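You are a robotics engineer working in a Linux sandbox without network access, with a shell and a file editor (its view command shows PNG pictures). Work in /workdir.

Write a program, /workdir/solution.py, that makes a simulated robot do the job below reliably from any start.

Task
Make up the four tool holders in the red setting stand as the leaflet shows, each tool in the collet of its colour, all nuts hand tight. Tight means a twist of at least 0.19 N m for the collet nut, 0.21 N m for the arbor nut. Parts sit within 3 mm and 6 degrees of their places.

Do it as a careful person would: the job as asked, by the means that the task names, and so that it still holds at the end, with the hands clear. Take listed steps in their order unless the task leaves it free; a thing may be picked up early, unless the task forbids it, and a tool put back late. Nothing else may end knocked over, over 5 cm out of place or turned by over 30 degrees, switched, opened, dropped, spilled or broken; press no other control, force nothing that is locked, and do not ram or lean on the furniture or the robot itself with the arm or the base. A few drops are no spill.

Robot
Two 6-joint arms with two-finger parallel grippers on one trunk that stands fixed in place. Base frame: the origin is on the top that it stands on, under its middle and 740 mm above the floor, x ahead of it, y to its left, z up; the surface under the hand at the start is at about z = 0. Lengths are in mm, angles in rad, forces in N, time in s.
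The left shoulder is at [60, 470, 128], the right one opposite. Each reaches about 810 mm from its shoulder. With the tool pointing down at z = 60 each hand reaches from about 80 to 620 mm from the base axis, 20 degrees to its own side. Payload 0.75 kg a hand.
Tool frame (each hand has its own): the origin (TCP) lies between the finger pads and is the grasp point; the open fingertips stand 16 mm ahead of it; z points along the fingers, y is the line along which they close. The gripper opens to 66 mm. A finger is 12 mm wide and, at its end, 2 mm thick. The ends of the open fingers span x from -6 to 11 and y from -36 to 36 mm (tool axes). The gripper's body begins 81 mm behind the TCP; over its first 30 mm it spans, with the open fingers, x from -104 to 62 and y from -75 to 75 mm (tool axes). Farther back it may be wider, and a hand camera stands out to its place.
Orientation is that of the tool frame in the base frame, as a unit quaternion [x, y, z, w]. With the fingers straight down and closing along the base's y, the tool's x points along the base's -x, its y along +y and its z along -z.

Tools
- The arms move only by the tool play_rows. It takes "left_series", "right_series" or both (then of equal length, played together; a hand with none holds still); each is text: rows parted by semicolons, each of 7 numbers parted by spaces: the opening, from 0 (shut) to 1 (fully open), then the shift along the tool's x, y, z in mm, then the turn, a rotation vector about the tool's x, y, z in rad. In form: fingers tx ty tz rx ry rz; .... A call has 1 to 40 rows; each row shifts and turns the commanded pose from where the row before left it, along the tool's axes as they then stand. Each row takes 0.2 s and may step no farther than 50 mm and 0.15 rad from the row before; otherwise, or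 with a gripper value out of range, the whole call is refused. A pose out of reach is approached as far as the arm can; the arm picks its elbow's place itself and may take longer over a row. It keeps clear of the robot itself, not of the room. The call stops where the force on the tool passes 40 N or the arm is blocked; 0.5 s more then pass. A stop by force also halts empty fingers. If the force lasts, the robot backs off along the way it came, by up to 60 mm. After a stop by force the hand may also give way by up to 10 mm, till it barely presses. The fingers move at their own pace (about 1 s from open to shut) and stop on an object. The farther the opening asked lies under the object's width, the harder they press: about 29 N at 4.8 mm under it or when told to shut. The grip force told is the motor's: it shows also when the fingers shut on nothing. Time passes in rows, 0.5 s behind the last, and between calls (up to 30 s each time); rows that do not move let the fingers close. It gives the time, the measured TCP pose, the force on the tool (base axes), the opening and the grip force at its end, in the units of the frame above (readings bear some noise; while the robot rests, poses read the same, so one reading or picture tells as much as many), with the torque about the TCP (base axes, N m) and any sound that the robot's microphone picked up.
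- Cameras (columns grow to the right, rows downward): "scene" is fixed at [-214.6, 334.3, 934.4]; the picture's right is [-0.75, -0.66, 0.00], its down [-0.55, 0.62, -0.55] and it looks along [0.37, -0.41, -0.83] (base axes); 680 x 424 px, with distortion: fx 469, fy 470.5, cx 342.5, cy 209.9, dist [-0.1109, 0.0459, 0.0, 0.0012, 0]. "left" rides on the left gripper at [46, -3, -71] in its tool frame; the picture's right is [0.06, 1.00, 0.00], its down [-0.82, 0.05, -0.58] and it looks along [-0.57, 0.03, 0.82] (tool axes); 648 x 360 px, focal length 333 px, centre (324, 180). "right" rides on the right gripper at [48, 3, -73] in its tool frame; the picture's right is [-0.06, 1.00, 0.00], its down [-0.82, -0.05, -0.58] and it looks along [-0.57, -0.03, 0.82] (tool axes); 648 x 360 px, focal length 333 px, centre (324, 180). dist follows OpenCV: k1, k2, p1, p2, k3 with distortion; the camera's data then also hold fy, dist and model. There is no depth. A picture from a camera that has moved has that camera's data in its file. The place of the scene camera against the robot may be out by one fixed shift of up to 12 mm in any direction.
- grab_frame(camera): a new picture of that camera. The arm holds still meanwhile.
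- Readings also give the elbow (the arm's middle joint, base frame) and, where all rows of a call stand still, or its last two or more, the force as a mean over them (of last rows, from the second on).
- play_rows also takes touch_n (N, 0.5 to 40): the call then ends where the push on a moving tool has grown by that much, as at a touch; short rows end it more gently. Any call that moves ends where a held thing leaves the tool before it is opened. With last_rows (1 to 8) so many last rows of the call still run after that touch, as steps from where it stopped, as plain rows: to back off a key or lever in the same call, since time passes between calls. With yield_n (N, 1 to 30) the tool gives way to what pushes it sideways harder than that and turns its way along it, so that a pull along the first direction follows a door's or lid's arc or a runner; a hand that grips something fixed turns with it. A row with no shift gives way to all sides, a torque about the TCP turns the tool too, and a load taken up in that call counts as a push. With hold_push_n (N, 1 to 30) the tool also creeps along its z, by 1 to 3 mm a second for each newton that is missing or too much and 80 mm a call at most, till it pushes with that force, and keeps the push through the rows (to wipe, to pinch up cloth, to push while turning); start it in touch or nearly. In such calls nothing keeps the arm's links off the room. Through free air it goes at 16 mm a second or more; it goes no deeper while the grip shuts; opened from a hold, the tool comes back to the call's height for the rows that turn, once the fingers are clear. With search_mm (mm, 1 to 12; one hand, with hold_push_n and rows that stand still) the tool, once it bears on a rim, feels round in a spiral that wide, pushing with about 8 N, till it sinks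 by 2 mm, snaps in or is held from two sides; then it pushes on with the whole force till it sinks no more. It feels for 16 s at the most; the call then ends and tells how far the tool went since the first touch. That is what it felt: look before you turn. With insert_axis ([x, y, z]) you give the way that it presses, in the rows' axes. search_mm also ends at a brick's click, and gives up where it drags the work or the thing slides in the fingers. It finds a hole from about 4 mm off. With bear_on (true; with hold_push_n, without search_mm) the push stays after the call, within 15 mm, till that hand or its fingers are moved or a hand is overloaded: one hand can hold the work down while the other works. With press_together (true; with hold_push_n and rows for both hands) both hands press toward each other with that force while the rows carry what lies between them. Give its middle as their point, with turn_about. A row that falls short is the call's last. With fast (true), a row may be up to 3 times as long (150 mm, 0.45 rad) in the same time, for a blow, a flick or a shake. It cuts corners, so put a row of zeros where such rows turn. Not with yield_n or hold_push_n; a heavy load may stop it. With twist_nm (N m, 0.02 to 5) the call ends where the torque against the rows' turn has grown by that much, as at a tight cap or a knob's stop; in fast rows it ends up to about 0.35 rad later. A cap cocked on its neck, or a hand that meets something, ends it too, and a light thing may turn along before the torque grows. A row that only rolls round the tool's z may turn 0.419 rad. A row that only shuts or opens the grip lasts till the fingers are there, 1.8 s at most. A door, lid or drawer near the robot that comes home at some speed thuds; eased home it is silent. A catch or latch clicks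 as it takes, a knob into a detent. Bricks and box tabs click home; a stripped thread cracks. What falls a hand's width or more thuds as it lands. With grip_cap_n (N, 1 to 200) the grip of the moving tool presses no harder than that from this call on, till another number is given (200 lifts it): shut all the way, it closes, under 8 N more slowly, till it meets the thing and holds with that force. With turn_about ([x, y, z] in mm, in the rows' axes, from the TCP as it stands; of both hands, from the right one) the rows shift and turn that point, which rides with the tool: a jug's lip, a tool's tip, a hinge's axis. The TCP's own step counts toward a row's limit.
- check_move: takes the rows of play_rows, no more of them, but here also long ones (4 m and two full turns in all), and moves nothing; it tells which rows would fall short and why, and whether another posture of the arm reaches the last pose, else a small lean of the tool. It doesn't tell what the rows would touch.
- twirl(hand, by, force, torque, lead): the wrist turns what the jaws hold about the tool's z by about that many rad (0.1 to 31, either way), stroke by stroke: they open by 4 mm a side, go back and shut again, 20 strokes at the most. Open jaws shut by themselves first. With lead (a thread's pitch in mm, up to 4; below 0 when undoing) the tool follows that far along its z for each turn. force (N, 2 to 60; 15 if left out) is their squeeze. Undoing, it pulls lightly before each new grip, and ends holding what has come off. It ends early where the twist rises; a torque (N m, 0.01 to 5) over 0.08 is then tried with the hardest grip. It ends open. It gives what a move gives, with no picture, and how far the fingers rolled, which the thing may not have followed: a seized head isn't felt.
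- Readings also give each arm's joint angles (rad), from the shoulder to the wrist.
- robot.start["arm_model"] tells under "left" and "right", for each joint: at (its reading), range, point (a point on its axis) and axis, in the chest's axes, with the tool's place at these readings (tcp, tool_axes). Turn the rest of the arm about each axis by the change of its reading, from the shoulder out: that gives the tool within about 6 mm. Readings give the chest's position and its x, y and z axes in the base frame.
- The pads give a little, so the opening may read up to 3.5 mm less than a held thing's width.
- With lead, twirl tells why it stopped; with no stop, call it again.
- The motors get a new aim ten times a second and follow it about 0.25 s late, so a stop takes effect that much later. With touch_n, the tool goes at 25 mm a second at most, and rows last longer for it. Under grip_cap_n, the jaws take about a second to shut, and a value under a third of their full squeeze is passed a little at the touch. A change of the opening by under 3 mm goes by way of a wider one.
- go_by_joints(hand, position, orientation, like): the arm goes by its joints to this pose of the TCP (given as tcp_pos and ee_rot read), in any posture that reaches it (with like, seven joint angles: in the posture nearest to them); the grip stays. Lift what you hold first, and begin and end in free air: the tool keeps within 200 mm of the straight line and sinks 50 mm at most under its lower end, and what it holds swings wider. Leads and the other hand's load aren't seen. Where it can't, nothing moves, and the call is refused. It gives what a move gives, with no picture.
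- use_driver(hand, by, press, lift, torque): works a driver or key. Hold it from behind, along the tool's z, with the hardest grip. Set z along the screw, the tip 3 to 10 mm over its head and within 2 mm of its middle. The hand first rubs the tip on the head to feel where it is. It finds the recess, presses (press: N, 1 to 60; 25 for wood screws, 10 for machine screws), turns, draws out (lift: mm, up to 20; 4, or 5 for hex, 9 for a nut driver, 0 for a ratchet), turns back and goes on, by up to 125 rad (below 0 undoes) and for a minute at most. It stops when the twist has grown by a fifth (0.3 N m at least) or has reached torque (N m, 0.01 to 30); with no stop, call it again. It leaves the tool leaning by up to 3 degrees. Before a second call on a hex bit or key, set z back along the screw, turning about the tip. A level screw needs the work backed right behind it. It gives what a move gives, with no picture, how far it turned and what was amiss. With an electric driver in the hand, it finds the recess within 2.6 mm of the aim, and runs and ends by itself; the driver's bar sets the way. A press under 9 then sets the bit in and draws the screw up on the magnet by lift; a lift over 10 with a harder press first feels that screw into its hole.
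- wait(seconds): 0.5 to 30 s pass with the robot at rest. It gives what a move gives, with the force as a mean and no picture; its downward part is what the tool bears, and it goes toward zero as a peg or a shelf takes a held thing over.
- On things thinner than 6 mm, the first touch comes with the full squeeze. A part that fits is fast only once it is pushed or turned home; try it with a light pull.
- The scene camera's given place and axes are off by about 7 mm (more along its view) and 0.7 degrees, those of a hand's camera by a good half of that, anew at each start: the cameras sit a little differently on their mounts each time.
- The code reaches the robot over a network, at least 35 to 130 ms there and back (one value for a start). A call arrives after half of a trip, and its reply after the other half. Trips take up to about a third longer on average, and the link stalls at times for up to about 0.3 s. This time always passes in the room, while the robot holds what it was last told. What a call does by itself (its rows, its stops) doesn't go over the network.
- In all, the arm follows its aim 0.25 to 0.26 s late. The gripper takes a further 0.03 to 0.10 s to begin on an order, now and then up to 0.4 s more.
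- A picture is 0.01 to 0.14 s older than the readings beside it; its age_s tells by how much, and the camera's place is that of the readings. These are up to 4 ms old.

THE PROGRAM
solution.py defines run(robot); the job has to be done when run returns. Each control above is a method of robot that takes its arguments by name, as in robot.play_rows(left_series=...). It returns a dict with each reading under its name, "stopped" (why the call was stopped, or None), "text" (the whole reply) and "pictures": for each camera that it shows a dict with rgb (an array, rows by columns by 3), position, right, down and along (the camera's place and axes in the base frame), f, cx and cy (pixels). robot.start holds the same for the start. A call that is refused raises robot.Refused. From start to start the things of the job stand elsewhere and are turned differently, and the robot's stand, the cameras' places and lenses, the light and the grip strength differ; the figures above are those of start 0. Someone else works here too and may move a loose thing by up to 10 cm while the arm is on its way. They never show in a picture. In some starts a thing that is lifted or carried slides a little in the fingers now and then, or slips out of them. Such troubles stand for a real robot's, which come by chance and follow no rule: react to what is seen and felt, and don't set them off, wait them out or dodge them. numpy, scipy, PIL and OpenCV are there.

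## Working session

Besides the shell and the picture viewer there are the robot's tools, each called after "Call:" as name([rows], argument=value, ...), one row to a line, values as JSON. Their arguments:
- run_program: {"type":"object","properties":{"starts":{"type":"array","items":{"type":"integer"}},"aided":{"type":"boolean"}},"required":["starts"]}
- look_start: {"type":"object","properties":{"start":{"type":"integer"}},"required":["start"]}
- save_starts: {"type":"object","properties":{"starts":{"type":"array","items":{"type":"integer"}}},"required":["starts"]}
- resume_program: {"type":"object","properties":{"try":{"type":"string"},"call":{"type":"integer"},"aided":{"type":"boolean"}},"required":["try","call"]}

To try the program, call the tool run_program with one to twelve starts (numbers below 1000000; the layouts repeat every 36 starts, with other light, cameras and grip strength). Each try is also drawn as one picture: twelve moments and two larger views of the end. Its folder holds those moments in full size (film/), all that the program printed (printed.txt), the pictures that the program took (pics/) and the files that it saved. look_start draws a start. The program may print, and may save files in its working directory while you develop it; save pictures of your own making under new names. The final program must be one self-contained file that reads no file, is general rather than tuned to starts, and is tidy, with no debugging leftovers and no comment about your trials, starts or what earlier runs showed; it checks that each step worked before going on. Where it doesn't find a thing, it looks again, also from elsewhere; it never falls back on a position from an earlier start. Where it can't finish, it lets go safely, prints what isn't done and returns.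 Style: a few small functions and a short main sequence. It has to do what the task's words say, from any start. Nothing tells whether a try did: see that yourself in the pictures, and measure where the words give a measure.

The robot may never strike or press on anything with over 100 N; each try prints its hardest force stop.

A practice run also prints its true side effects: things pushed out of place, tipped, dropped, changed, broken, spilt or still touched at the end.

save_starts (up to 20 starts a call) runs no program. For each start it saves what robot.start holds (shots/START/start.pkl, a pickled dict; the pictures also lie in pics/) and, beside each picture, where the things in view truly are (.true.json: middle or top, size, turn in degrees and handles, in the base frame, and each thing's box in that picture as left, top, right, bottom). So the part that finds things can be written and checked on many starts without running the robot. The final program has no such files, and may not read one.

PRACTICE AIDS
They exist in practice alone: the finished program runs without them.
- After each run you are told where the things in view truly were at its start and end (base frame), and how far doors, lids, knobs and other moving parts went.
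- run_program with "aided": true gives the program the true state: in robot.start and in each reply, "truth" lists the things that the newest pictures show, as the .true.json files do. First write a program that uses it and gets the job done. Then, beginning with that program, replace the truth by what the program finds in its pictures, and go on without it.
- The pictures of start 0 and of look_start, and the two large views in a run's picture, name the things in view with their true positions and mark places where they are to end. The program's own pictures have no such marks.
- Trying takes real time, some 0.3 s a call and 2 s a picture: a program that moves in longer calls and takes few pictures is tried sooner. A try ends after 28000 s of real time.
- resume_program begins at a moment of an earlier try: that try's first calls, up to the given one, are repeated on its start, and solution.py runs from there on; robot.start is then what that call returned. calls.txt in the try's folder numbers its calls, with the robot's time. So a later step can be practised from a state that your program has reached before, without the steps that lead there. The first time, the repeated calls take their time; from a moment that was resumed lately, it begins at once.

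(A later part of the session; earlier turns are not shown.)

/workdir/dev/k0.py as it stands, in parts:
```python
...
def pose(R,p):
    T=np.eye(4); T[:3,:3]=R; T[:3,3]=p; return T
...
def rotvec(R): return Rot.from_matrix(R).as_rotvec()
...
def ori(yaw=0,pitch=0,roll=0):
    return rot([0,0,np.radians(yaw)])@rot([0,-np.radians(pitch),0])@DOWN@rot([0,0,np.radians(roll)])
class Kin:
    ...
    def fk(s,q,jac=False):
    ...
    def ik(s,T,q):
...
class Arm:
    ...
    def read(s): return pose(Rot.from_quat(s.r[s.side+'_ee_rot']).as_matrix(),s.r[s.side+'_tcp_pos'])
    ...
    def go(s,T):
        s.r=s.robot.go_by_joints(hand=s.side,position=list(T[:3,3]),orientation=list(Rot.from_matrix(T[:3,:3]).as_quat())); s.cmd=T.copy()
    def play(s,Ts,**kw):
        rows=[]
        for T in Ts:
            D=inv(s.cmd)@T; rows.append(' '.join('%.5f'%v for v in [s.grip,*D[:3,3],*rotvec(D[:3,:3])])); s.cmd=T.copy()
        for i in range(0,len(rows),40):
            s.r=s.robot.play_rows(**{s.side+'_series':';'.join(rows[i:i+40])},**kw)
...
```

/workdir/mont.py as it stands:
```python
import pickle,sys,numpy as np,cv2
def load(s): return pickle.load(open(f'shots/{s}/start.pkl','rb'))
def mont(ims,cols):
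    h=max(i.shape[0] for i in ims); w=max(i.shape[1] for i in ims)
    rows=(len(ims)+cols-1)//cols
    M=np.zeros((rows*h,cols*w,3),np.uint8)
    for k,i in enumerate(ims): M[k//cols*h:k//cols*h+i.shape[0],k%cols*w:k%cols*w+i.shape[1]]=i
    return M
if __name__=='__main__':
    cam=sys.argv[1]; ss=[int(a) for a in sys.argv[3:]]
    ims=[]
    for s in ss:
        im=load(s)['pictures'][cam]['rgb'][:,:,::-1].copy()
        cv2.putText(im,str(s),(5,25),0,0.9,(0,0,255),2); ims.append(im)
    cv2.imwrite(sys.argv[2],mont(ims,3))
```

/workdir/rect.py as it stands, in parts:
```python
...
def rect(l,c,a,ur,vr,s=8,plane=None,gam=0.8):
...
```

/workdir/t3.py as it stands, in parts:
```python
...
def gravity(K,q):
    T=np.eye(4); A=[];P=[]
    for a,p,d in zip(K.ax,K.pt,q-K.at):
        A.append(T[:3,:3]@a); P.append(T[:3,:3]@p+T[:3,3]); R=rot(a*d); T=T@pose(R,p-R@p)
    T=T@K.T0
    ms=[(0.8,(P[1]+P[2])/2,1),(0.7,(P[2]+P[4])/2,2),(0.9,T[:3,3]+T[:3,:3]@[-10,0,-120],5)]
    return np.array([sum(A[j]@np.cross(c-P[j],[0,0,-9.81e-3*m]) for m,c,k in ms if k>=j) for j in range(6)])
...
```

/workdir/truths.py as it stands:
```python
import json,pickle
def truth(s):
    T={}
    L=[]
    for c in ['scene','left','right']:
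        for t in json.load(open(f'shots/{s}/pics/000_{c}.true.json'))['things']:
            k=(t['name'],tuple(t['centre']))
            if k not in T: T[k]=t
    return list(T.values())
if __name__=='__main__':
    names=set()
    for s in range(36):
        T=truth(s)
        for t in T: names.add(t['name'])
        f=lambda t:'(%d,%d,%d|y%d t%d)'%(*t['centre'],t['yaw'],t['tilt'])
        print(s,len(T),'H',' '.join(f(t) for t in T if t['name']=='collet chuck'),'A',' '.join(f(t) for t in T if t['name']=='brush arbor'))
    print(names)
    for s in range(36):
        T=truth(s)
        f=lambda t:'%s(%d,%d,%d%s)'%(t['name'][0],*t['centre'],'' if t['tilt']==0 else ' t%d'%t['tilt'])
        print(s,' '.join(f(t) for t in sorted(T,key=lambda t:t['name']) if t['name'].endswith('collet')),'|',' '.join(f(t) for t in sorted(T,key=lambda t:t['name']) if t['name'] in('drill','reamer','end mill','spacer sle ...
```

View /workdir/tmp/a.png

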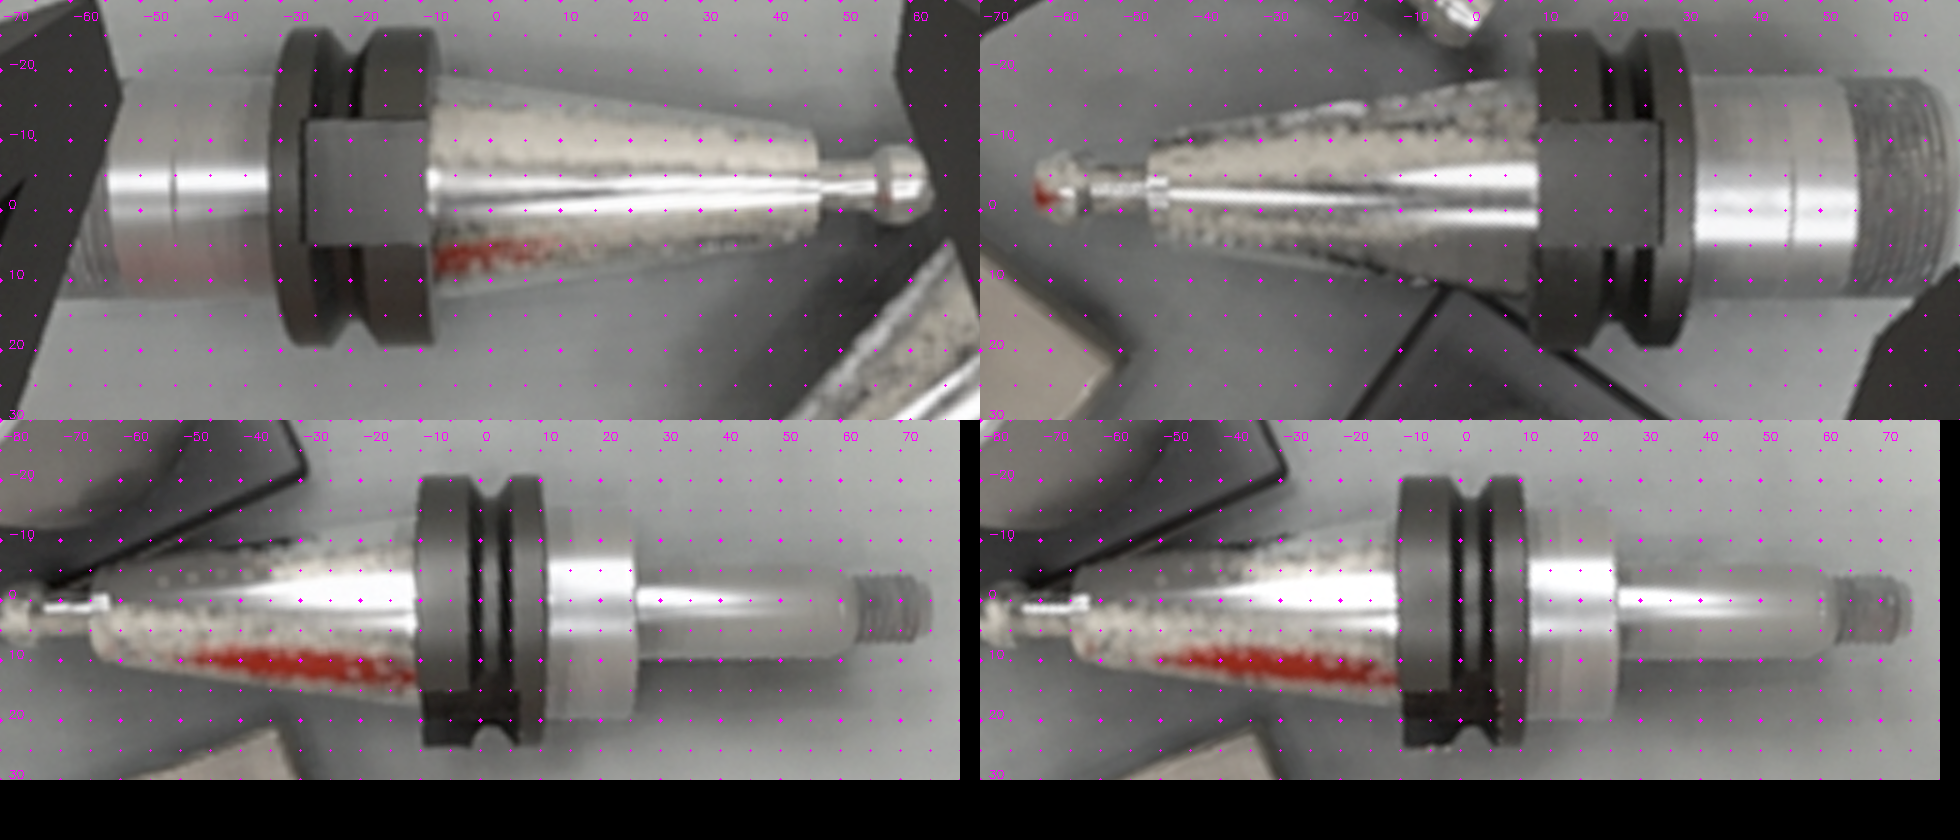

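```bash
cd /workdir; cat > t6.py <<'E'
from rect import *
L=pickle.load(open('runs/006_start0/log.pkl','rb'))
Z=[0,0,1];X=[1,0,0];Y=[0,1,0]
ims=[rect(L[14],[438,-116,0],Z,(-10,50),(-25,25),8),rect(L[13],[438,-116,34],X,(-30,30),(-25,25),8,Y),rect(L[9],[502,-370,0],Z,(-10,50),(-25,25),8),rect(L[8],[502,-370,34],X,(-30,30),(-25,25),8,Y),
rect(L[9],[356,-210,24],Z,(-15,45),(-25,25),8),rect(L[12],[356,-210,46],X,(-30,30),(-25,25),8,Y),rect(L[10],[208,-275,38],X,(-30,30),(-30,20),8,Y),rect(L[11],[211,-348,33],X,(-30,30),(-25,25),8,Y),
rect(L[11],[214,-407,38],X,(-30,30),(-25,25),8,Y),rect(L[15],[206,-205,24],Z,(-15,45),(-25,25),8),rect(L[15],[211,-348,24],Z,(-15,45),(-25,25),8),rect(L[15],[208,-275,24],Z,(-15,45),(-30,20),8)]
A=mont(ims,4)
B=mont([rect(L[9],[412,-297,0],Z,(10,130),(-12,12),8),rect(L[15],[415,-369,0],Z,(10,130),(-12,12),8),rect(L[8],[410,-225,0],Z,(10,130),(-12,12),8),rect(L[15],[410,-225,0],Z,(10,130),(-12,12),8)],2)
cv2.imwrite('tmp/a.png',np.vstack([A,B]))
E
python3 t6.py | tr '\n' ';'; python3 -c "
from truths import *
print({t['name']:t['size'] for s in range(36) for t in truth(s)})"
```

```text
view angle from axis 57 dist 181;view angle from axis 113 dist 137;view angle from axis 68 dist 287;view angle from axis 132 dist 263;view angle from axis 58 dist 157;view angle from axis 102 dist 137;view angle from axis 95 dist 142;view angle from axis 94 dist 150;view angle from axis 95 dist 150;view angle from axis 60 dist 221;view angle from axis 55 dist 192;view angle from axis 56 dist 194;view angle from axis 57 dist 196;view angle from axis 70 dist 387;view angle from axis 27 dist 239;view angle from axis 70 dist 392;{'collet chuck': [43.0, 45.0, 126.0], 'yellow collet': [25.0, 25.0, 34.0], 'drill': [8.0, 8.0, 95.0], 'blue collet': [25.0, 25.0, 34.0], 'reamer':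 [10.0, 10.0, 100.0], 'green collet': [25.0, 25.0, 34.0], 'end mill': [12.0, 12.0, 83.0], 'brush arbor': [43.0, 45.0, 154.0], 'spacer sleeve': [30.0, 30.0, 16.0], 'deburring brush': [56.0, 56.0, 14.0], 'brush washer': [36.0, 36.0, 9.0], 'collet nut': [43.0, 43.0, 22.0], 'arbor nut': [32.0, 32.0, 14.0], 'collet board': [244.0, 260.0, 24.0]}
```

View /workdir/tmp/a.png

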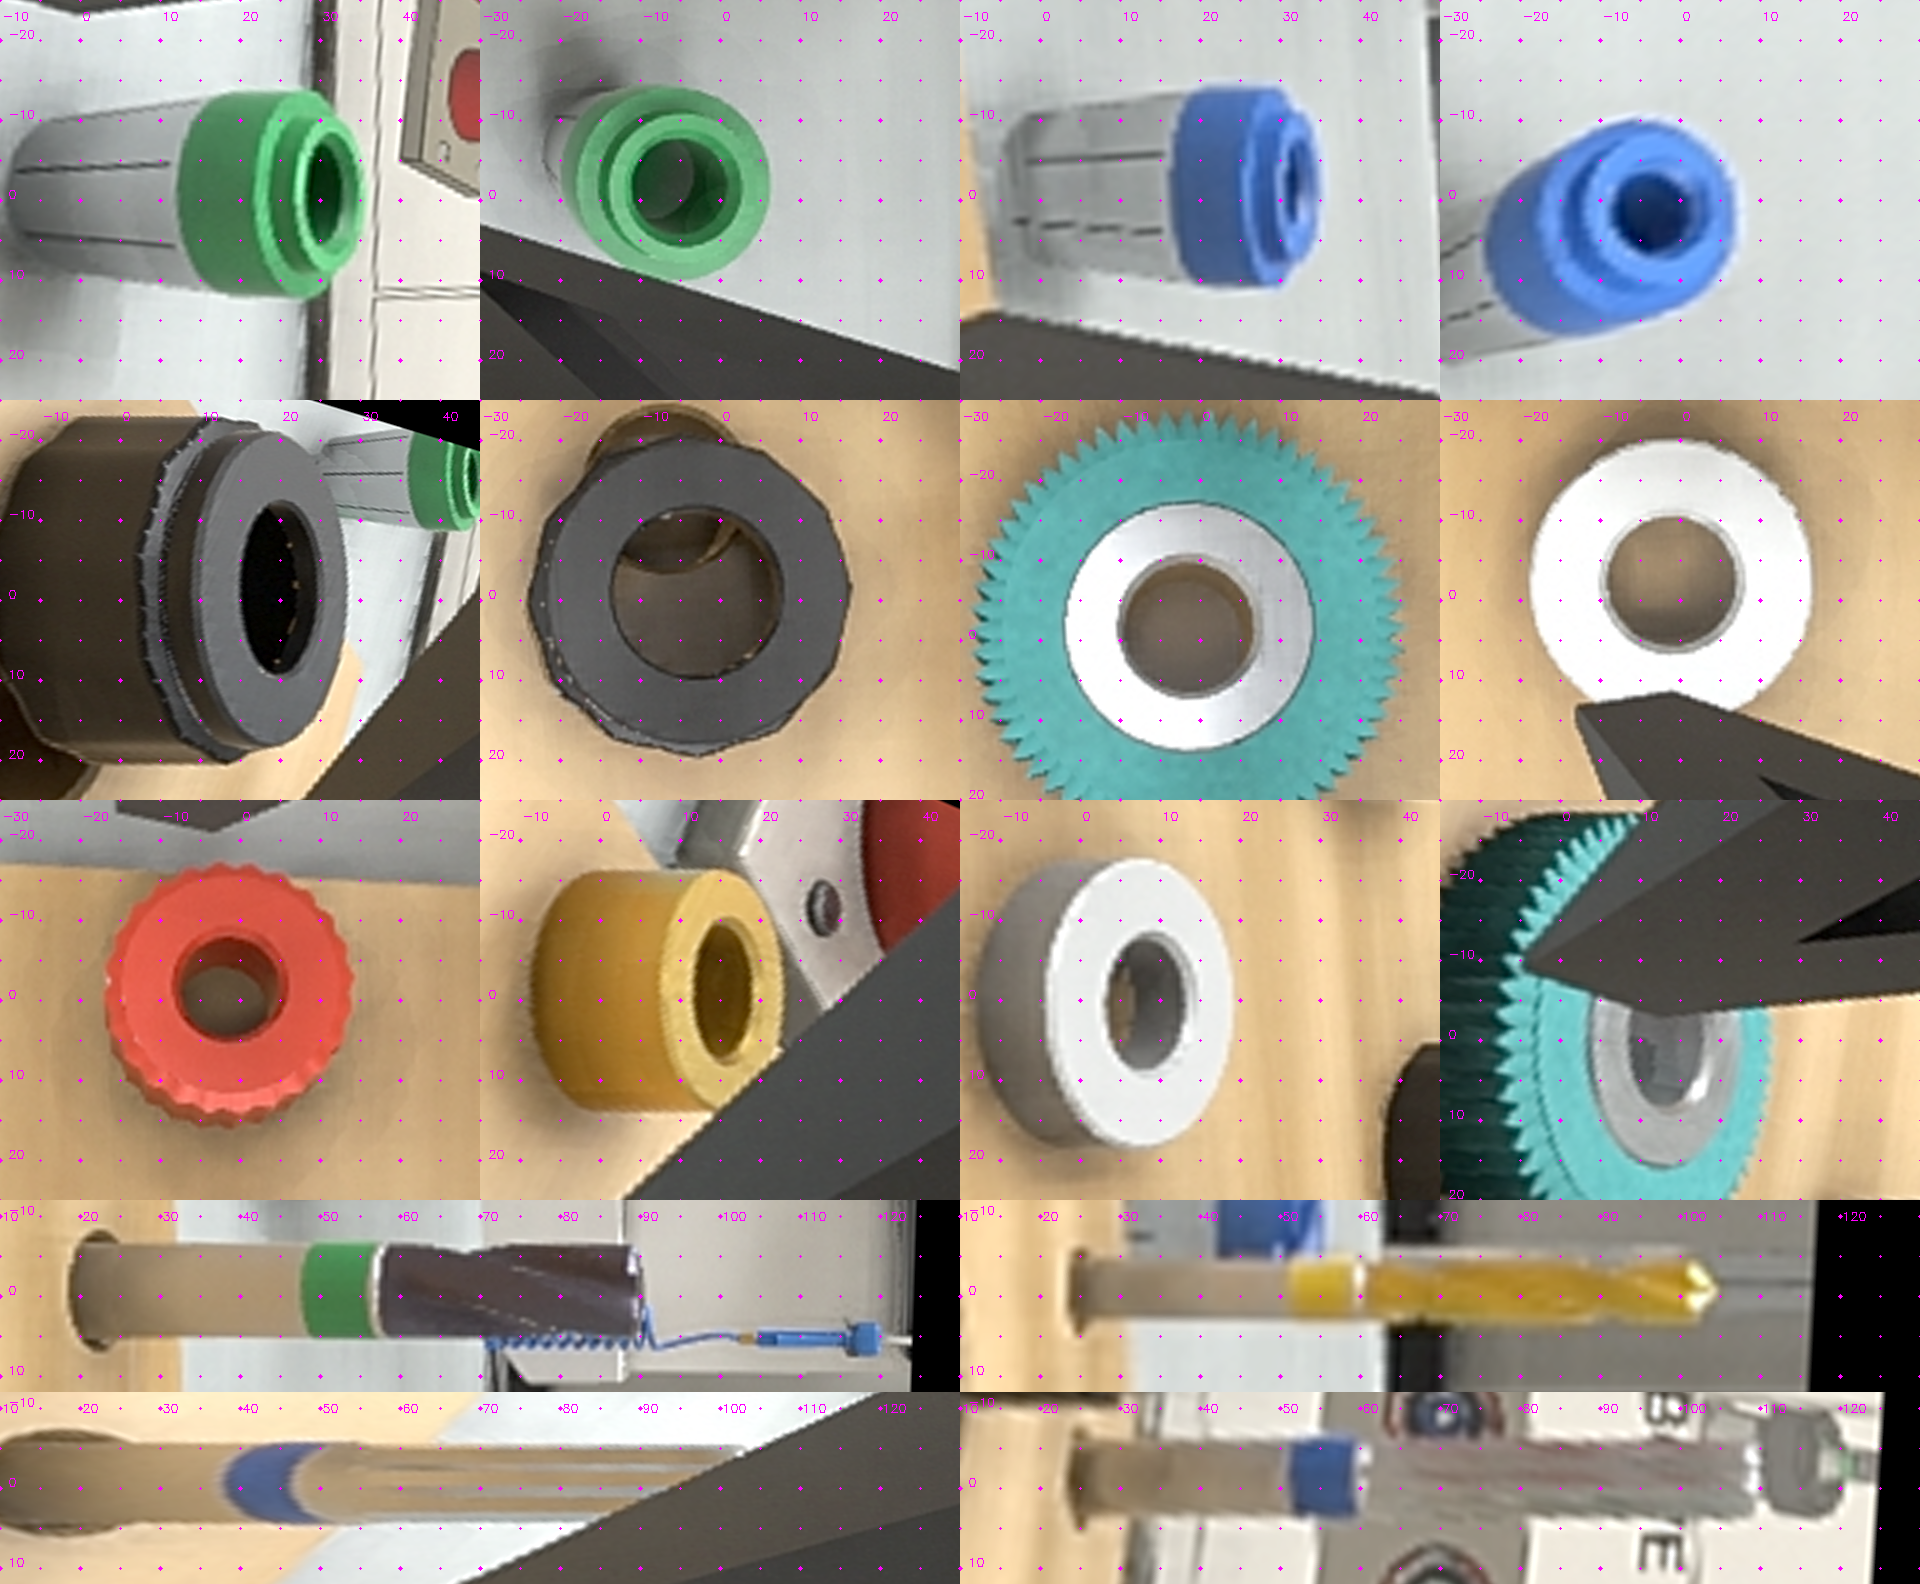

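```bash
cd /workdir
cat > t7.py <<'E'
from t3 import *
import matplotlib
E
python3 -c "import matplotlib; print(matplotlib.__version__)"; cat > t7.py <<'E'
from t3 import *
for run in ('007_start0','007_start12'):
  L=pickle.load(open(f'runs/{run}/log.pkl','rb'))
  st=pickle.load(open('shots/%d/start.pkl'%(int(run.split('start')[1])%36),'rb'))
  for side in('right','left'):
    K=Kin(st,side); ls=[l for l in L if l['side']==side]
    q=np.array([K.ik(l['T'],l['q'])[0] for l in ls]); qc=np.array([l['qc'] for l in ls]); tau=np.array([gravity(K,a) for a in q])
    dq=np.diff(qc,axis=0); e=(q-qc)[1:]*1000; tau=tau[1:]
    for j in range(6):
        ok=np.abs(dq[:,j])>0.06
        A=np.c_[np.ones(len(e)),np.sign(dq[:,j]),tau[:,j],np.sign(dq[:,j])*np.abs(tau[:,j])][ok]
        if j in(0,3,5): A=A[:,:3 if j else 2]
        p=np.linalg.lstsq(A,e[ok,j],rcond=None)[0]
        print(run,side,j,'n',ok.sum(),'coef',p,'rms %.2f'%(e[ok,j]-A@p).std(),'raw %.1f %.1f'%(e[ok,j].mean(),e[ok,j].std()),'tau %.2f..%.2f'%(tau[:,j].min(),tau[:,j].max()))
E
python3 t7.py
```

```text
007_start0 right 0 n 29 coef [-0.38 -4.56] rms 2.56 raw -0.5 5.2 tau 0.00..0.00
007_start0 right 1 n 31 coef [ 6.86 -0.79  1.24 -1.35] rms 3.46 raw 9.9 7.6 tau 1.84..8.30
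007_start0 right 2 n 32 coef [ 37.71 -42.15  -6.37   9.03] rms 5.93 raw 16.4 11.0 tau 3.25..3.99
007_start0 right 3 n 21 coef [ 0.26 -1.38 14.86] rms 2.61 raw 0.0 4.1 tau -0.31..0.26
007_start0 right 4 n 31 coef [-3.39 -0.73 10.47 -9.58] rms 3.55 raw -2.7 4.2 tau -0.12..0.39
007_start0 right 5 n 33 coef [ -1.12  -4.74 -97.98] rms 4.22 raw -1.0 6.4 tau -0.03..0.03
007_start0 left 0 n 20 coef [-0.   -4.51] rms 1.56 raw -0.5 4.7 tau 0.00..0.00
007_start0 left 1 n 22 coef [ 3.48 -5.89  2.36 -0.81] rms 2.46 raw 15.0 8.8 tau 3.28..8.25
007_start0 left 2 n 25 coef [22.29 22.35 -3.34 -8.28] rms 3.96 raw 11.9 9.2 tau 3.37..4.01
007_start0 left 3 n 14 coef [-1.07 -1.49 -4.61] rms 2.20 raw -0.8 2.6 tau -0.24..0.24
007_start0 left 4 n 23 coef [-0.87 -1.1   8.81 -5.97] rms 3.06 raw -0.4 3.8 tau -0.13..0.36
007_start0 left 5 n 21 coef [-0.17 -6.11  2.08] rms 2.55 raw 0.7 6.6 tau -0.03..0.03
007_start12 right 0 n 29 coef [-0.85 -5.62] rms 2.56 raw -1.0 6.2 tau 0.00..0.00
007_start12 right 1 n 31 coef [10.03  0.21  0.56 -1.37] rms 4.21 raw 9.5 7.7 tau 1.87..8.33
007_start12 right 2 n 32 coef [  93.22 -101.77  -21.54   25.49] rms 6.59 raw 16.7 11.8 tau 3.27..4.00
007_start12 right 3 n 21 coef [-0.12 -1.83 19.13] rms 1.74 raw -0.4 4.4 tau -0.31..0.26
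007_start12 right 4 n 31 coef [-4.08 -1.75  6.94 -4.32] rms 5.51 raw -3.7 6.1 tau -0.12..0.40
007_start12 right 5 n 33 coef [  -1.35   -4.81 -175.33] rms 4.08 raw -1.2 6.6 tau -0.03..0.03
007_start12 left 0 n 20 coef [ 0.25 -3.21] rms 1.51 raw -0.1 3.5 tau 0.00..0.00
007_start12 left 1 n 22 coef [-0.4  -5.08  3.02 -1.06] rms 2.68 raw 14.8 9.1 tau 3.29..8.25
007_start12 left 2 n 25 coef [-93.72  56.48  27.6  -17.79] rms 5.68 raw 10.1 10.5 tau 3.36..4.01
007_start12 left 3 n 14 coef [-2.   -0.84 13.3 ] rms 2.24 raw -2.0 3.1 tau -0.24..0.24
007_start12 left 4 n 23 coef [  1.26   0.02 -15.77 -21.79] rms 5.22 raw 0.7 5.5 tau -0.13..0.36
007_start12 left 5 n 21 coef [ 0.28 -5.5  -1.37] rms 3.34 raw 1.1 6.4 tau -0.03..0.03Traceback (most recent call last):
  File "<string>", line 1, in <module>
    import matplotlib; print(matplotlib.__version__)
    ^^^^^^^^^^^^^^^^^
ModuleNotFoundError: No module named 'matplotlib'
```

```bash
cd /workdir; cat > dev/e3.py <<'E'
np.set_printoptions(suppress=True,linewidth=200,precision=1)
def run(robot):
    rs=np.random.RandomState(1)
    A=Arm(robot,'right'); K=A.k
    D=np.array([5,8,10,3,3,5])*1e-3
    def qr(): return K.ik(A.read(),A.q())[0]
    def err(T): return np.r_[A.read()[:3,3]-T[:3,3],np.degrees(rotvec(A.read()[:3,:3]@T[:3,:3].T))]
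    for base in([300,-100,200],[330,-330,100]):
        T0=pose(ori(),base); A.go(T0); bias=np.array([0,-10,-15,0,0,0])*1e-3
        for name,amps in(('lin12',np.linspace(2,0.3,12)),('lin12b',np.linspace(3.5,0.5,12)),('hold2',np.linspace(1.8,0.4,8))):
            for k in range(3):
                T=T0.copy(); T[:3,3]+=rs.uniform(-8,8,3); q=K.ik(T,A.q())[0]
                for it in range(2):
                    seq=[q+bias]
                    for i,a in enumerate(amps): seq+=[q+bias+D*a*(-1)**i*np.array([1,1,-1,1,1,1])]*(2 if name=='hold2' else 1)
                    A.play([K.fk(x) for x in seq+[q+bias]]); e=qr()-q
                    print(name,k,it,err(T),e*1000); bias-=e
        print('bias',bias*1000)
        up=bias+D; dn=bias-D; c=q+bias
        for k in range(6):
            T=T0.copy(); T[:3,3]+=rs.uniform(-8,8,3); q=K.ik(T,A.q())[0]
            for it in range(3):
                q0=qr(); e=q-q0; c=np.where(e>0.0008,q+up,np.where(e<-0.0008,q+dn,q0+(up+dn)/2))
                A.play([K.fk(c)]*2); q1=qr(); m=q1-q0
                up=np.where((m>0.001)|((e>0.0008)&(c-q1>up)),c-q1,up); dn=np.where((m<-0.001)|((e<-0.0008)&(c-q1<dn)),c-q1,dn)
                print('dead',k,it,err(T),(q1-q)*1000)
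        print(up*1000,dn*1000)
E
cat dev/k0.py dev/e3.py > solution.py; cat > last.sh <<'E'
#!/bin/bash
d=$(ls -d /workdir/runs/* | tail -1); echo $d; cat $d/printed.txt
E
chmod +x last.sh
```

```text
(no output)
```

Call:
run_program(starts=[0])

```text
start 0: the program ran to its end; ended at 168 s after 74 calls; force stops 0; side effects: none; picture: runs/008_start0/film.png
truly, at the start (base frame, mm): collet chuck middle [167.0, 158.0, 22.0], turned -90.0 degrees; yellow collet middle [491.0, -497.0, 17.0], turned -177.0 degrees; drill middle [415.0, -369.0, 56.0], turned -88.0 degrees; collet chuck middle [185.0, 236.0, 22.0], turned 129.0 degrees; blue collet middle [502.0, -370.0, 17.0], turned 143.0 degrees; reamer middle [410.0, -225.0, 58.0], turned -88.0 degrees; collet chuck middle [376.0, -5.0, 20.0], turned 145.0 degrees; green collet middle [438.0, -116.0, 17.0], turned -142.0 degrees; end mill middle [412.0, -297.0, 50.0], turned -88.0 degrees; brush arbor middle [373.0, 217.0, 23.0], turned -111.0 degrees; spacer sleeve middle [206.0, -205.0, 32.0], turned -88.0 degrees; deburring brush middle [208.0, -275.0, 31.0], turned -88.0 degrees; brush washer middle [211.0, -348.0, 29.0], turned -88.0 degrees; collet nut middle [356.0, -210.0, 35.0], turned 162.0 degrees; collet nut middle [293.0, -302.0, 35.0], turned -88.0 degrees; collet nut middle [307.0, -393.0, 35.0], turned -164.0 degrees
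truly, at the end (base frame, mm): collet chuck middle [167.0, 158.0, 22.0], turned -90.0 degrees; yellow collet middle [491.0, -497.0, 17.0], turned -177.0 degrees; drill middle [415.0, -369.0, 56.0], turned -88.0 degrees; collet chuck middle [185.0, 236.0, 22.0], turned 129.0 degrees; blue collet middle [502.0, -370.0, 17.0], turned 143.0 degrees; reamer middle [410.0, -225.0, 58.0], turned -88.0 degrees; collet chuck middle [376.0, -5.0, 20.0], turned 145.0 degrees; green collet middle [438.0, -116.0, 17.0], turned -142.0 degrees; end mill middle [412.0, -297.0, 50.0], turned -88.0 degrees; brush arbor middle [373.0, 217.0, 23.0], turned -111.0 degrees; spacer sleeve middle [206.0, -205.0, 32.0], turned -88.0 degrees; deburring brush middle [208.0, -275.0, 31.0], turned -88.0 degrees; brush washer middle [211.0, -348.0, 29.0], turned -88.0 degrees; collet nut middle [356.0, -210.0, 35.0], turned 162.0 degrees; collet nut middle [293.0, -302.0, 35.0], turned -88.0 degrees; collet nut middle [307.0, -393.0, 35.0], turned -164.0 degrees
-1.9  2.3 -4.   3.   7.1 -1.3]
lin12 2 0 [ 0.5  0.8  0.1  0.2 -0.2  0.2] [ 0.4 -0.8  0.7  2.  -5.3 -4.5]
lin12 2 1 [-0.1 -0.4 -0.4 -0.1 -0.1  0.1] [ 0.7 -0.6  2.3 -3.  -2.7  0.1]
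lin12b 0 0 [-0.7  0.   0.2 -0.3  0.  -0.1] [ 4.7 -0.5 -0.3 -6.   3.4  9.3]
lin12b 0 1 [ 0.9 -0.1 -0.1  0.2  0.   0. ] [-3.9  1.6 -1.4  4.  -1.9 -5.7]
lin12b 1 0 [ 1.1  0.1  0.4  0.2 -0.2  0.1] [-2.5 -1.  -0.4  1.8 -4.  -5.3]
lin12b 1 1 [-0.1  0.2 -0.4 -0.1  0.   0. ] [ 1.9  1.   0.3 -1.9 -0.4  2.8]
lin12b 2 0 [-1.2 -0.1  0.3 -0.1  0.2 -0.1] [ 1.5 -1.3  0.3  0.1  5.4  3.5]
lin12b 2 1 [ 0.2 -0.6 -0.3  0.   0.  -0.2] [-2.1  0.   1.1  0.  -1.1  1.9]
hold2 0 0 [0.4 0.2 0.3 0.  0.  0.1] [ 0.   0.8 -2.1 -0.   1.3 -1.9]
hold2 0 1 [-0.3  0.7  0.6  0.   0.2 -0.1] [ 1.4  1.3 -3.8  2.   6.   2.5]
hold2 1 0 [-0.  -0.6 -0.5  0.  -0.2  0.2] [-0.6 -2.5  4.6 -2.  -5.8 -3.8]
hold2 1 1 [-0.1  0.9  0.4  0.2 -0.2 -0.1] [ 1.6 -3.   2.   1.9 -4.4  2.8]
hold2 2 0 [ 0.2 -1.5  0.2 -0.3  0.2 -0.1] [-2.3  2.1 -3.1 -3.8  7.4  1.4]
hold2 2 1 [ 0.   0.5 -0.3  0.   0.2  0.2] [ 0.3  3.5 -2.9  2.1  2.9 -4.7]
bias [  0.2 -14.4  -3.1  -0.2  -7.7   0.4]
dead 0 0 [-0.5 -1.3  0.3  0.1 -0.1  0.1] [-3.5 -5.6  5.1  0.9 -2.1 -5.9]
dead 0 1 [-0.1 -0.1  0.6  0.   0.   0.1] [-0.1 -1.5 -0.7 -0.   2.2 -2.1]
dead 0 2 [ 0.9  0.9  0.5  0.2 -0.3 -0.5] [ 0.8 -1.6 -0.2  0.7 -5.4  8.5]
dead 1 0 [-0.8  1.1  0.4  0.2 -0.1  0.3] [ 2.8 -3.7  2.5  2.8 -2.5 -4.5]
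dead 1 1 [ 0.5  0.2 -0.8  0.  -0.2  0.2] [ 1.   0.5  2.3 -2.2 -6.3 -2. ]
dead 1 2 [-0.4 -0.8 -0.4 -0.1  0.2 -0.1] [-1.8  0.9  0.4  0.2  3.2  0.1]
dead 2 0 [-0.5  0.2 -0.5 -0.2  0.2 -0.2] [ 2.4  3.  -1.4 -1.8  3.8  7.1]
dead 2 1 [-1.9 -0.8 -0.9 -0.3  0.3 -0.1] [ 2.2 -0.1  3.5 -2.7  4.6  5.3]
dead 2 2 [ 0.7 -0.1  0.8  0.  -0.2  0.3] [-0.2 -1.6 -1.  -2.  -0.9 -5.3]
dead 3 0 [-0.4  0.4  1.8  0.   0.  -0.3] [ 1.7 -3.3 -3.   0.   6.3  7.7]
dead 3 1 [ 0.1 -0.5 -0.8  0.   0.1 -0.3] [-2.3  1.9  0.7  1.1 -0.9  3.3]
dead 3 2 [-0.2 -0.6 -0.8  0.   0.2  0.5] [ -2.7   2.    0.6   2.1   0.9 -11.6]
dead 4 0 [ 0.3 -0.2 -2.4 -0.3  0.2  0.5] [ 1.1  8.2 -0.2 -3.7 -1.7 -5.2]
dead 4 1 [ 0.2 -0.5 -0.4 -0.1 -0.1  0.1] [-0.  -0.1  1.8 -3.  -2.5 -0.7]
dead 4 2 [-0.2  0.8 -0.   0.1  0.1 -0.1] [ 0.8  1.1 -1.1  3.   0.7  1.4]
dead 5 0 [ 0.3  0.6  1.7  0.3 -0.2 -0.3] [-1.  -4.8 -0.6  3.9 -0.9  3.4]
dead 5 1 [-0.3  0.2  0.5 -0.1  0.1 -0.1] [ 1.6  0.3 -2.1 -0.9  4.4  4. ]
dead 5 2 [ 1.   0.5  0.6  0.  -0.2  0.2] [ 1.1  0.3 -2.4 -2.  -1.5 -2. ]
[ 4.5 -6.9 -6.7 -0.5 -4.   1. ] [ -6.2 -18.5  -9.8  -0.5  -3.6  -4.2]
```

```bash
cd /workdir; ./last.sh | head -62
```

```text
/workdir/runs/008_start0
lin12 0 0 [ 0.3  1.3 -0.8  0.   0.2 -0.1] [-0.6  6.2 -6.5  3.4  2.5  1.3]
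lin12 0 1 [ 0.7  0.3 -1.5 -0.3  0.  -0.2] [ 0.4  6.1 -4.  -3.2  3.   4.5]
lin12 1 0 [-0.6  0.8 -1.8 -0.1 -0.1  0.3] [ 3.4  1.7  3.5 -2.8 -4.6 -2.5]
lin12 1 1 [-0.4 -0.2  0.3  0.1  0.1  0.1] [-0.7 -2.1  1.9  2.8 -0.4 -2.8]
lin12 2 0 [ 0.4 -1.3  2.9  0.3 -0.3  0. ] [-1.6 -9.3  4.1 -1.8 -3.  -1.6]
lin12 2 1 [-0.5  0.7  0.3  0.2  0.2  0. ] [-0.8  0.2 -1.1  5.5 -0.3 -0.8]
lin12b 0 0 [ 1.2  0.3 -1.1 -0.2  0.   0. ] [-0.9  5.7 -4.9 -2.2  2.5 -0.9]
lin12b 0 1 [-1.3 -0.6 -1.4 -0.3  0.2  0. ] [1.7 0.7 3.5 0.1 3.  1.7]
lin12b 1 0 [ 0.   0.4 -0.5  0.1  0.   0. ] [-0.1 -0.1  1.9  1.1 -3.5 -0.1]
lin12b 1 1 [ 1.1 -0.3  0.6  0.   0.   0. ] [-2.6  1.1 -3.5 -0.   2.4 -2.6]
lin12b 2 0 [-0.6 -0.3 -0.9 -0.1  0.   0. ] [ 1.3 -0.9  4.5 -1.1 -1.9  1.3]
lin12b 2 1 [-0.   1.2  1.8  0.3 -0.2  0.1] [ 1.6 -1.5 -3.6 -0.  -2.1 -0.4]
hold2 0 0 [ 0.6 -1.2  1.  -0.1  0.  -0.5] [-2.  -1.2 -1.5 -1.1  4.4  6. ]
hold2 0 1 [-0.   0.4 -0.8 -0.1  0.  -0.1] [ 1.1  2.4 -0.8 -1.1  0.1  3.1]
hold2 1 0 [ 0.2 -0.7 -0.5  0.   0.1  0.2] [-2.  -1.   3.   1.7 -0.9 -6. ]
hold2 1 1 [-0.9  0.8 -0.2 -0.1  0.   0.3] [ 3.2  1.8 -2.1 -1.1  1.9 -2.8]
hold2 2 0 [ 0.7 -0.4  0.3  0.1  0.  -0.1] [-2.3 -1.2  0.6  1.1 -1.1 -0.3]
hold2 2 1 [ 0.2  0.1  0.1 -0.1  0.  -0.3] [ 0.3  1.9 -3.3 -1.1  3.1  6.3]
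bias [  0.6 -20.6  -6.6  -0.1  -5.   -3.3]
dead 0 0 [ 0.1  0.3 -2.8 -0.1  0.1  0.2] [-0.1  3.   4.9  0.6 -5.1 -4.1]
dead 0 1 [-0.1 -0.6  0.4 -0.2  0.  -0.1] [ 0.5  0.3 -2.  -2.1  5.   2.4]
dead 0 2 [-0.1  1.7 -0.6  0.5  0.   0.1] [ 0.3  0.   1.8  4.3 -8.6 -1.6]
dead 1 0 [-0.9 -0.7  0.6  0.5  0.   0.2] [-1.2 -8.9 11.1  4.3 -8.9 -5.1]
dead 1 1 [ 0.1  0.4  0.5  0.   0.1 -0.2] [-0.6  2.2 -4.8  1.7  3.6  3.5]
dead 1 2 [ 0.  -0.5  1.3  0.2 -0.1 -0.1] [-0.9 -4.8  2.7  0.5 -2.4  1.1]
dead 2 0 [-0.9 -0.3 -0.3 -0.3  0.   0.1] [ 2.9  1.  -0.3 -3.2  4.4  0.9]
dead 2 1 [ 1.6 -0.2 -0.   0.  -0.2  0. ] [-1.7  1.  -1.3 -3.4 -1.8 -1.7]
dead 2 2 [-0.7  0.3  0.4 -0.2  0.   0. ] [ 2.8  2.  -4.2 -2.2  5.5  2.8]
dead 3 0 [-1.3 -1.3  4.6  0.2 -0.3  0. ] [  2.2 -11.5   1.8  -2.9   3.1   2.2]
dead 3 1 [-0.7 -0.5  3.5  0.7 -0.1  0. ] [ -1.4 -11.2   4.9   4.9  -4.9  -1.5]
dead 3 2 [-0.1  0.7 -0.7  0.5  0.1  0. ] [-1.6 -2.   5.3  6.  -8.9 -1.7]
dead 4 0 [-0.6 -2.3 -4.3 -0.8  0.3  0. ] [-0.5  2.3 10.8 -2.6  1.9 -0.6]
dead 4 1 [ 0.4 -0.8  0.8 -0.3 -0.1  0. ] [ 0.5  1.3 -4.7 -4.9  7.4  0.3]
dead 4 2 [ 0.8  0.3  0.9  0.  -0.2  0. ] [ 0.3  1.  -4.6 -3.4  1.4  0.2]
dead 5 0 [-0.7  1.2 -3.8 -0.5  0.1  0. ] [ 3.9  8.3  0.2 -2.5 -0.7  3.9]
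dead 5 1 [-0.5  0.3 -0.5  0.   0.2  0. ] [-0.3  1.5 -0.7  3.4  1.3 -0.3]
dead 5 2 [-0.3  0.1  0.9  0.2 -0.1  0. ] [ 0.4 -3.7  2.2  0.4 -3.   0.4]
[  3.   -7.9 -13.2   2.1  -3.    0.7] [ -6.1 -27.1 -18.2  -0.9   1.7  -7.4]
lin12 0 0 [ 1.7  1.6  0.7  0.1 -0.1  0.1] [ 1.2  4.3 -7.5  0.9  0.5 -1.2]
lin12 0 1 [ 0.3  0.1  0.1 -0.1  0.   0. ] [ 0.8  1.4 -2.  -2.   1.5  1.7]
lin12 1 0 [-0.6 -0.6  0.2  0.1 -0.1 -0.2] [-1.4 -4.5  4.3  1.  -2.5  2.1]
lin12 1 1 [-0.1 -0.1  0.4  0.   0.3 -0.1] [-1.9  2.3 -4.   3.   7.1 -1.3]
lin12 2 0 [ 0.5  0.8  0.1  0.2 -0.2  0.2] [ 0.4 -0.8  0.7  2.  -5.3 -4.5]
lin12 2 1 [-0.1 -0.4 -0.4 -0.1 -0.1  0.1] [ 0.7 -0.6  2.3 -3.  -2.7  0.1]
lin12b 0 0 [-0.7  0.   0.2 -0.3  0.  -0.1] [ 4.7 -0.5 -0.3 -6.   3.4  9.3]
lin12b 0 1 [ 0.9 -0.1 -0.1  0.2  0.   0. ] [-3.9  1.6 -1.4  4.  -1.9 -5.7]
lin12b 1 0 [ 1.1  0.1  0.4  0.2 -0.2  0.1] [-2.5 -1.  -0.4  1.8 -4.  -5.3]
lin12b 1 1 [-0.1  0.2 -0.4 -0.1  0.   0. ] [ 1.9  1.   0.3 -1.9 -0.4  2.8]
lin12b 2 0 [-1.2 -0.1  0.3 -0.1  0.2 -0.1] [ 1.5 -1.3  0.3  0.1  5.4  3.5]
lin12b 2 1 [ 0.2 -0.6 -0.3  0.   0.  -0.2] [-2.1  0.   1.1  0.  -1.1  1.9]
hold2 0 0 [0.4 0.2 0.3 0.  0.  0.1] [ 0.   0.8 -2.1 -0.   1.3 -1.9]
hold2 0 1 [-0.3  0.7  0.6  0.   0.2 -0.1] [ 1.4  1.3 -3.8  2.   6.   2.5]
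hold2 1 0 [-0.  -0.6 -0.5  0.  -0.2  0.2] [-0.6 -2.5  4.6 -2.  -5.8 -3.8]
hold2 1 1 [-0.1  0.9  0.4  0.2 -0.2 -0.1] [ 1.6 -3.   2.   1.9 -4.4  2.8]
hold2 2 0 [ 0.2 -1.5  0.2 -0.3  0.2 -0.1] [-2.3  2.1 -3.1 -3.8  7.4  1.4]
hold2 2 1 [ 0.   0.5 -0.3  0.   0.2  0.2] [ 0.3  3.5 -2.9  2.1  2.9 -4.7]
bias [  0.2 -14.4  -3.1  -0.2  -7.7   0.4]
dead 0 0 [-0.5 -1.3  0.3  0.1 -0.1  0.1] [-3.5 -5.6  5.1  0.9 -2.1 -5.9]
dead 0 1 [-0.1 -0.1  0.6  0.   0.   0.1] [-0.1 -1.5 -0.7 -0.   2.2 -2.1]
dead 0 2 [ 0.9  0.9  0.5  0.2 -0.3 -0.5] [ 0.8 -1.6 -0.2  0.7 -5.4  8.5]
dead 1 0 [-0.8  1.1  0.4  0.2 -0.1  0.3] [ 2.8 -3.7  2.5  2.8 -2.5 -4.5]
```

```bash
cd /workdir; cat > dev/e3.py <<'E'
np.set_printoptions(suppress=True,linewidth=200,precision=1)
def run(robot):
    A=Arm(robot,'right'); K=A.k
    def qr(): return K.ik(A.read(),A.q())[0]
    T0=pose(ori(),[300,-100,200]); A.go(T0); q=K.ik(T0,A.q())[0]
    for s in [0,10,20,30,27,24,21,18,15,12,9,6,3,0,-3,-6,-9,-6,-3,0,3,6,9,12,15,18,18,18,18,-30,0,30,0,-30,0,30,0]:
        A.play([K.fk(q+s*1e-3*np.array([1,1,-1,1,1,1]))]); print('%3d'%s,(qr()-q)*1000*np.array([1,1,-1,1,1,1]),np.round(A.q()*1000).astype(int))
    A.r=robot.wait(seconds=5); print((qr()-q)*1000*np.array([1,1,-1,1,1,1]))
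E
cat dev/k0.py dev/e3.py > solution.py
```

```text
(no output)
```

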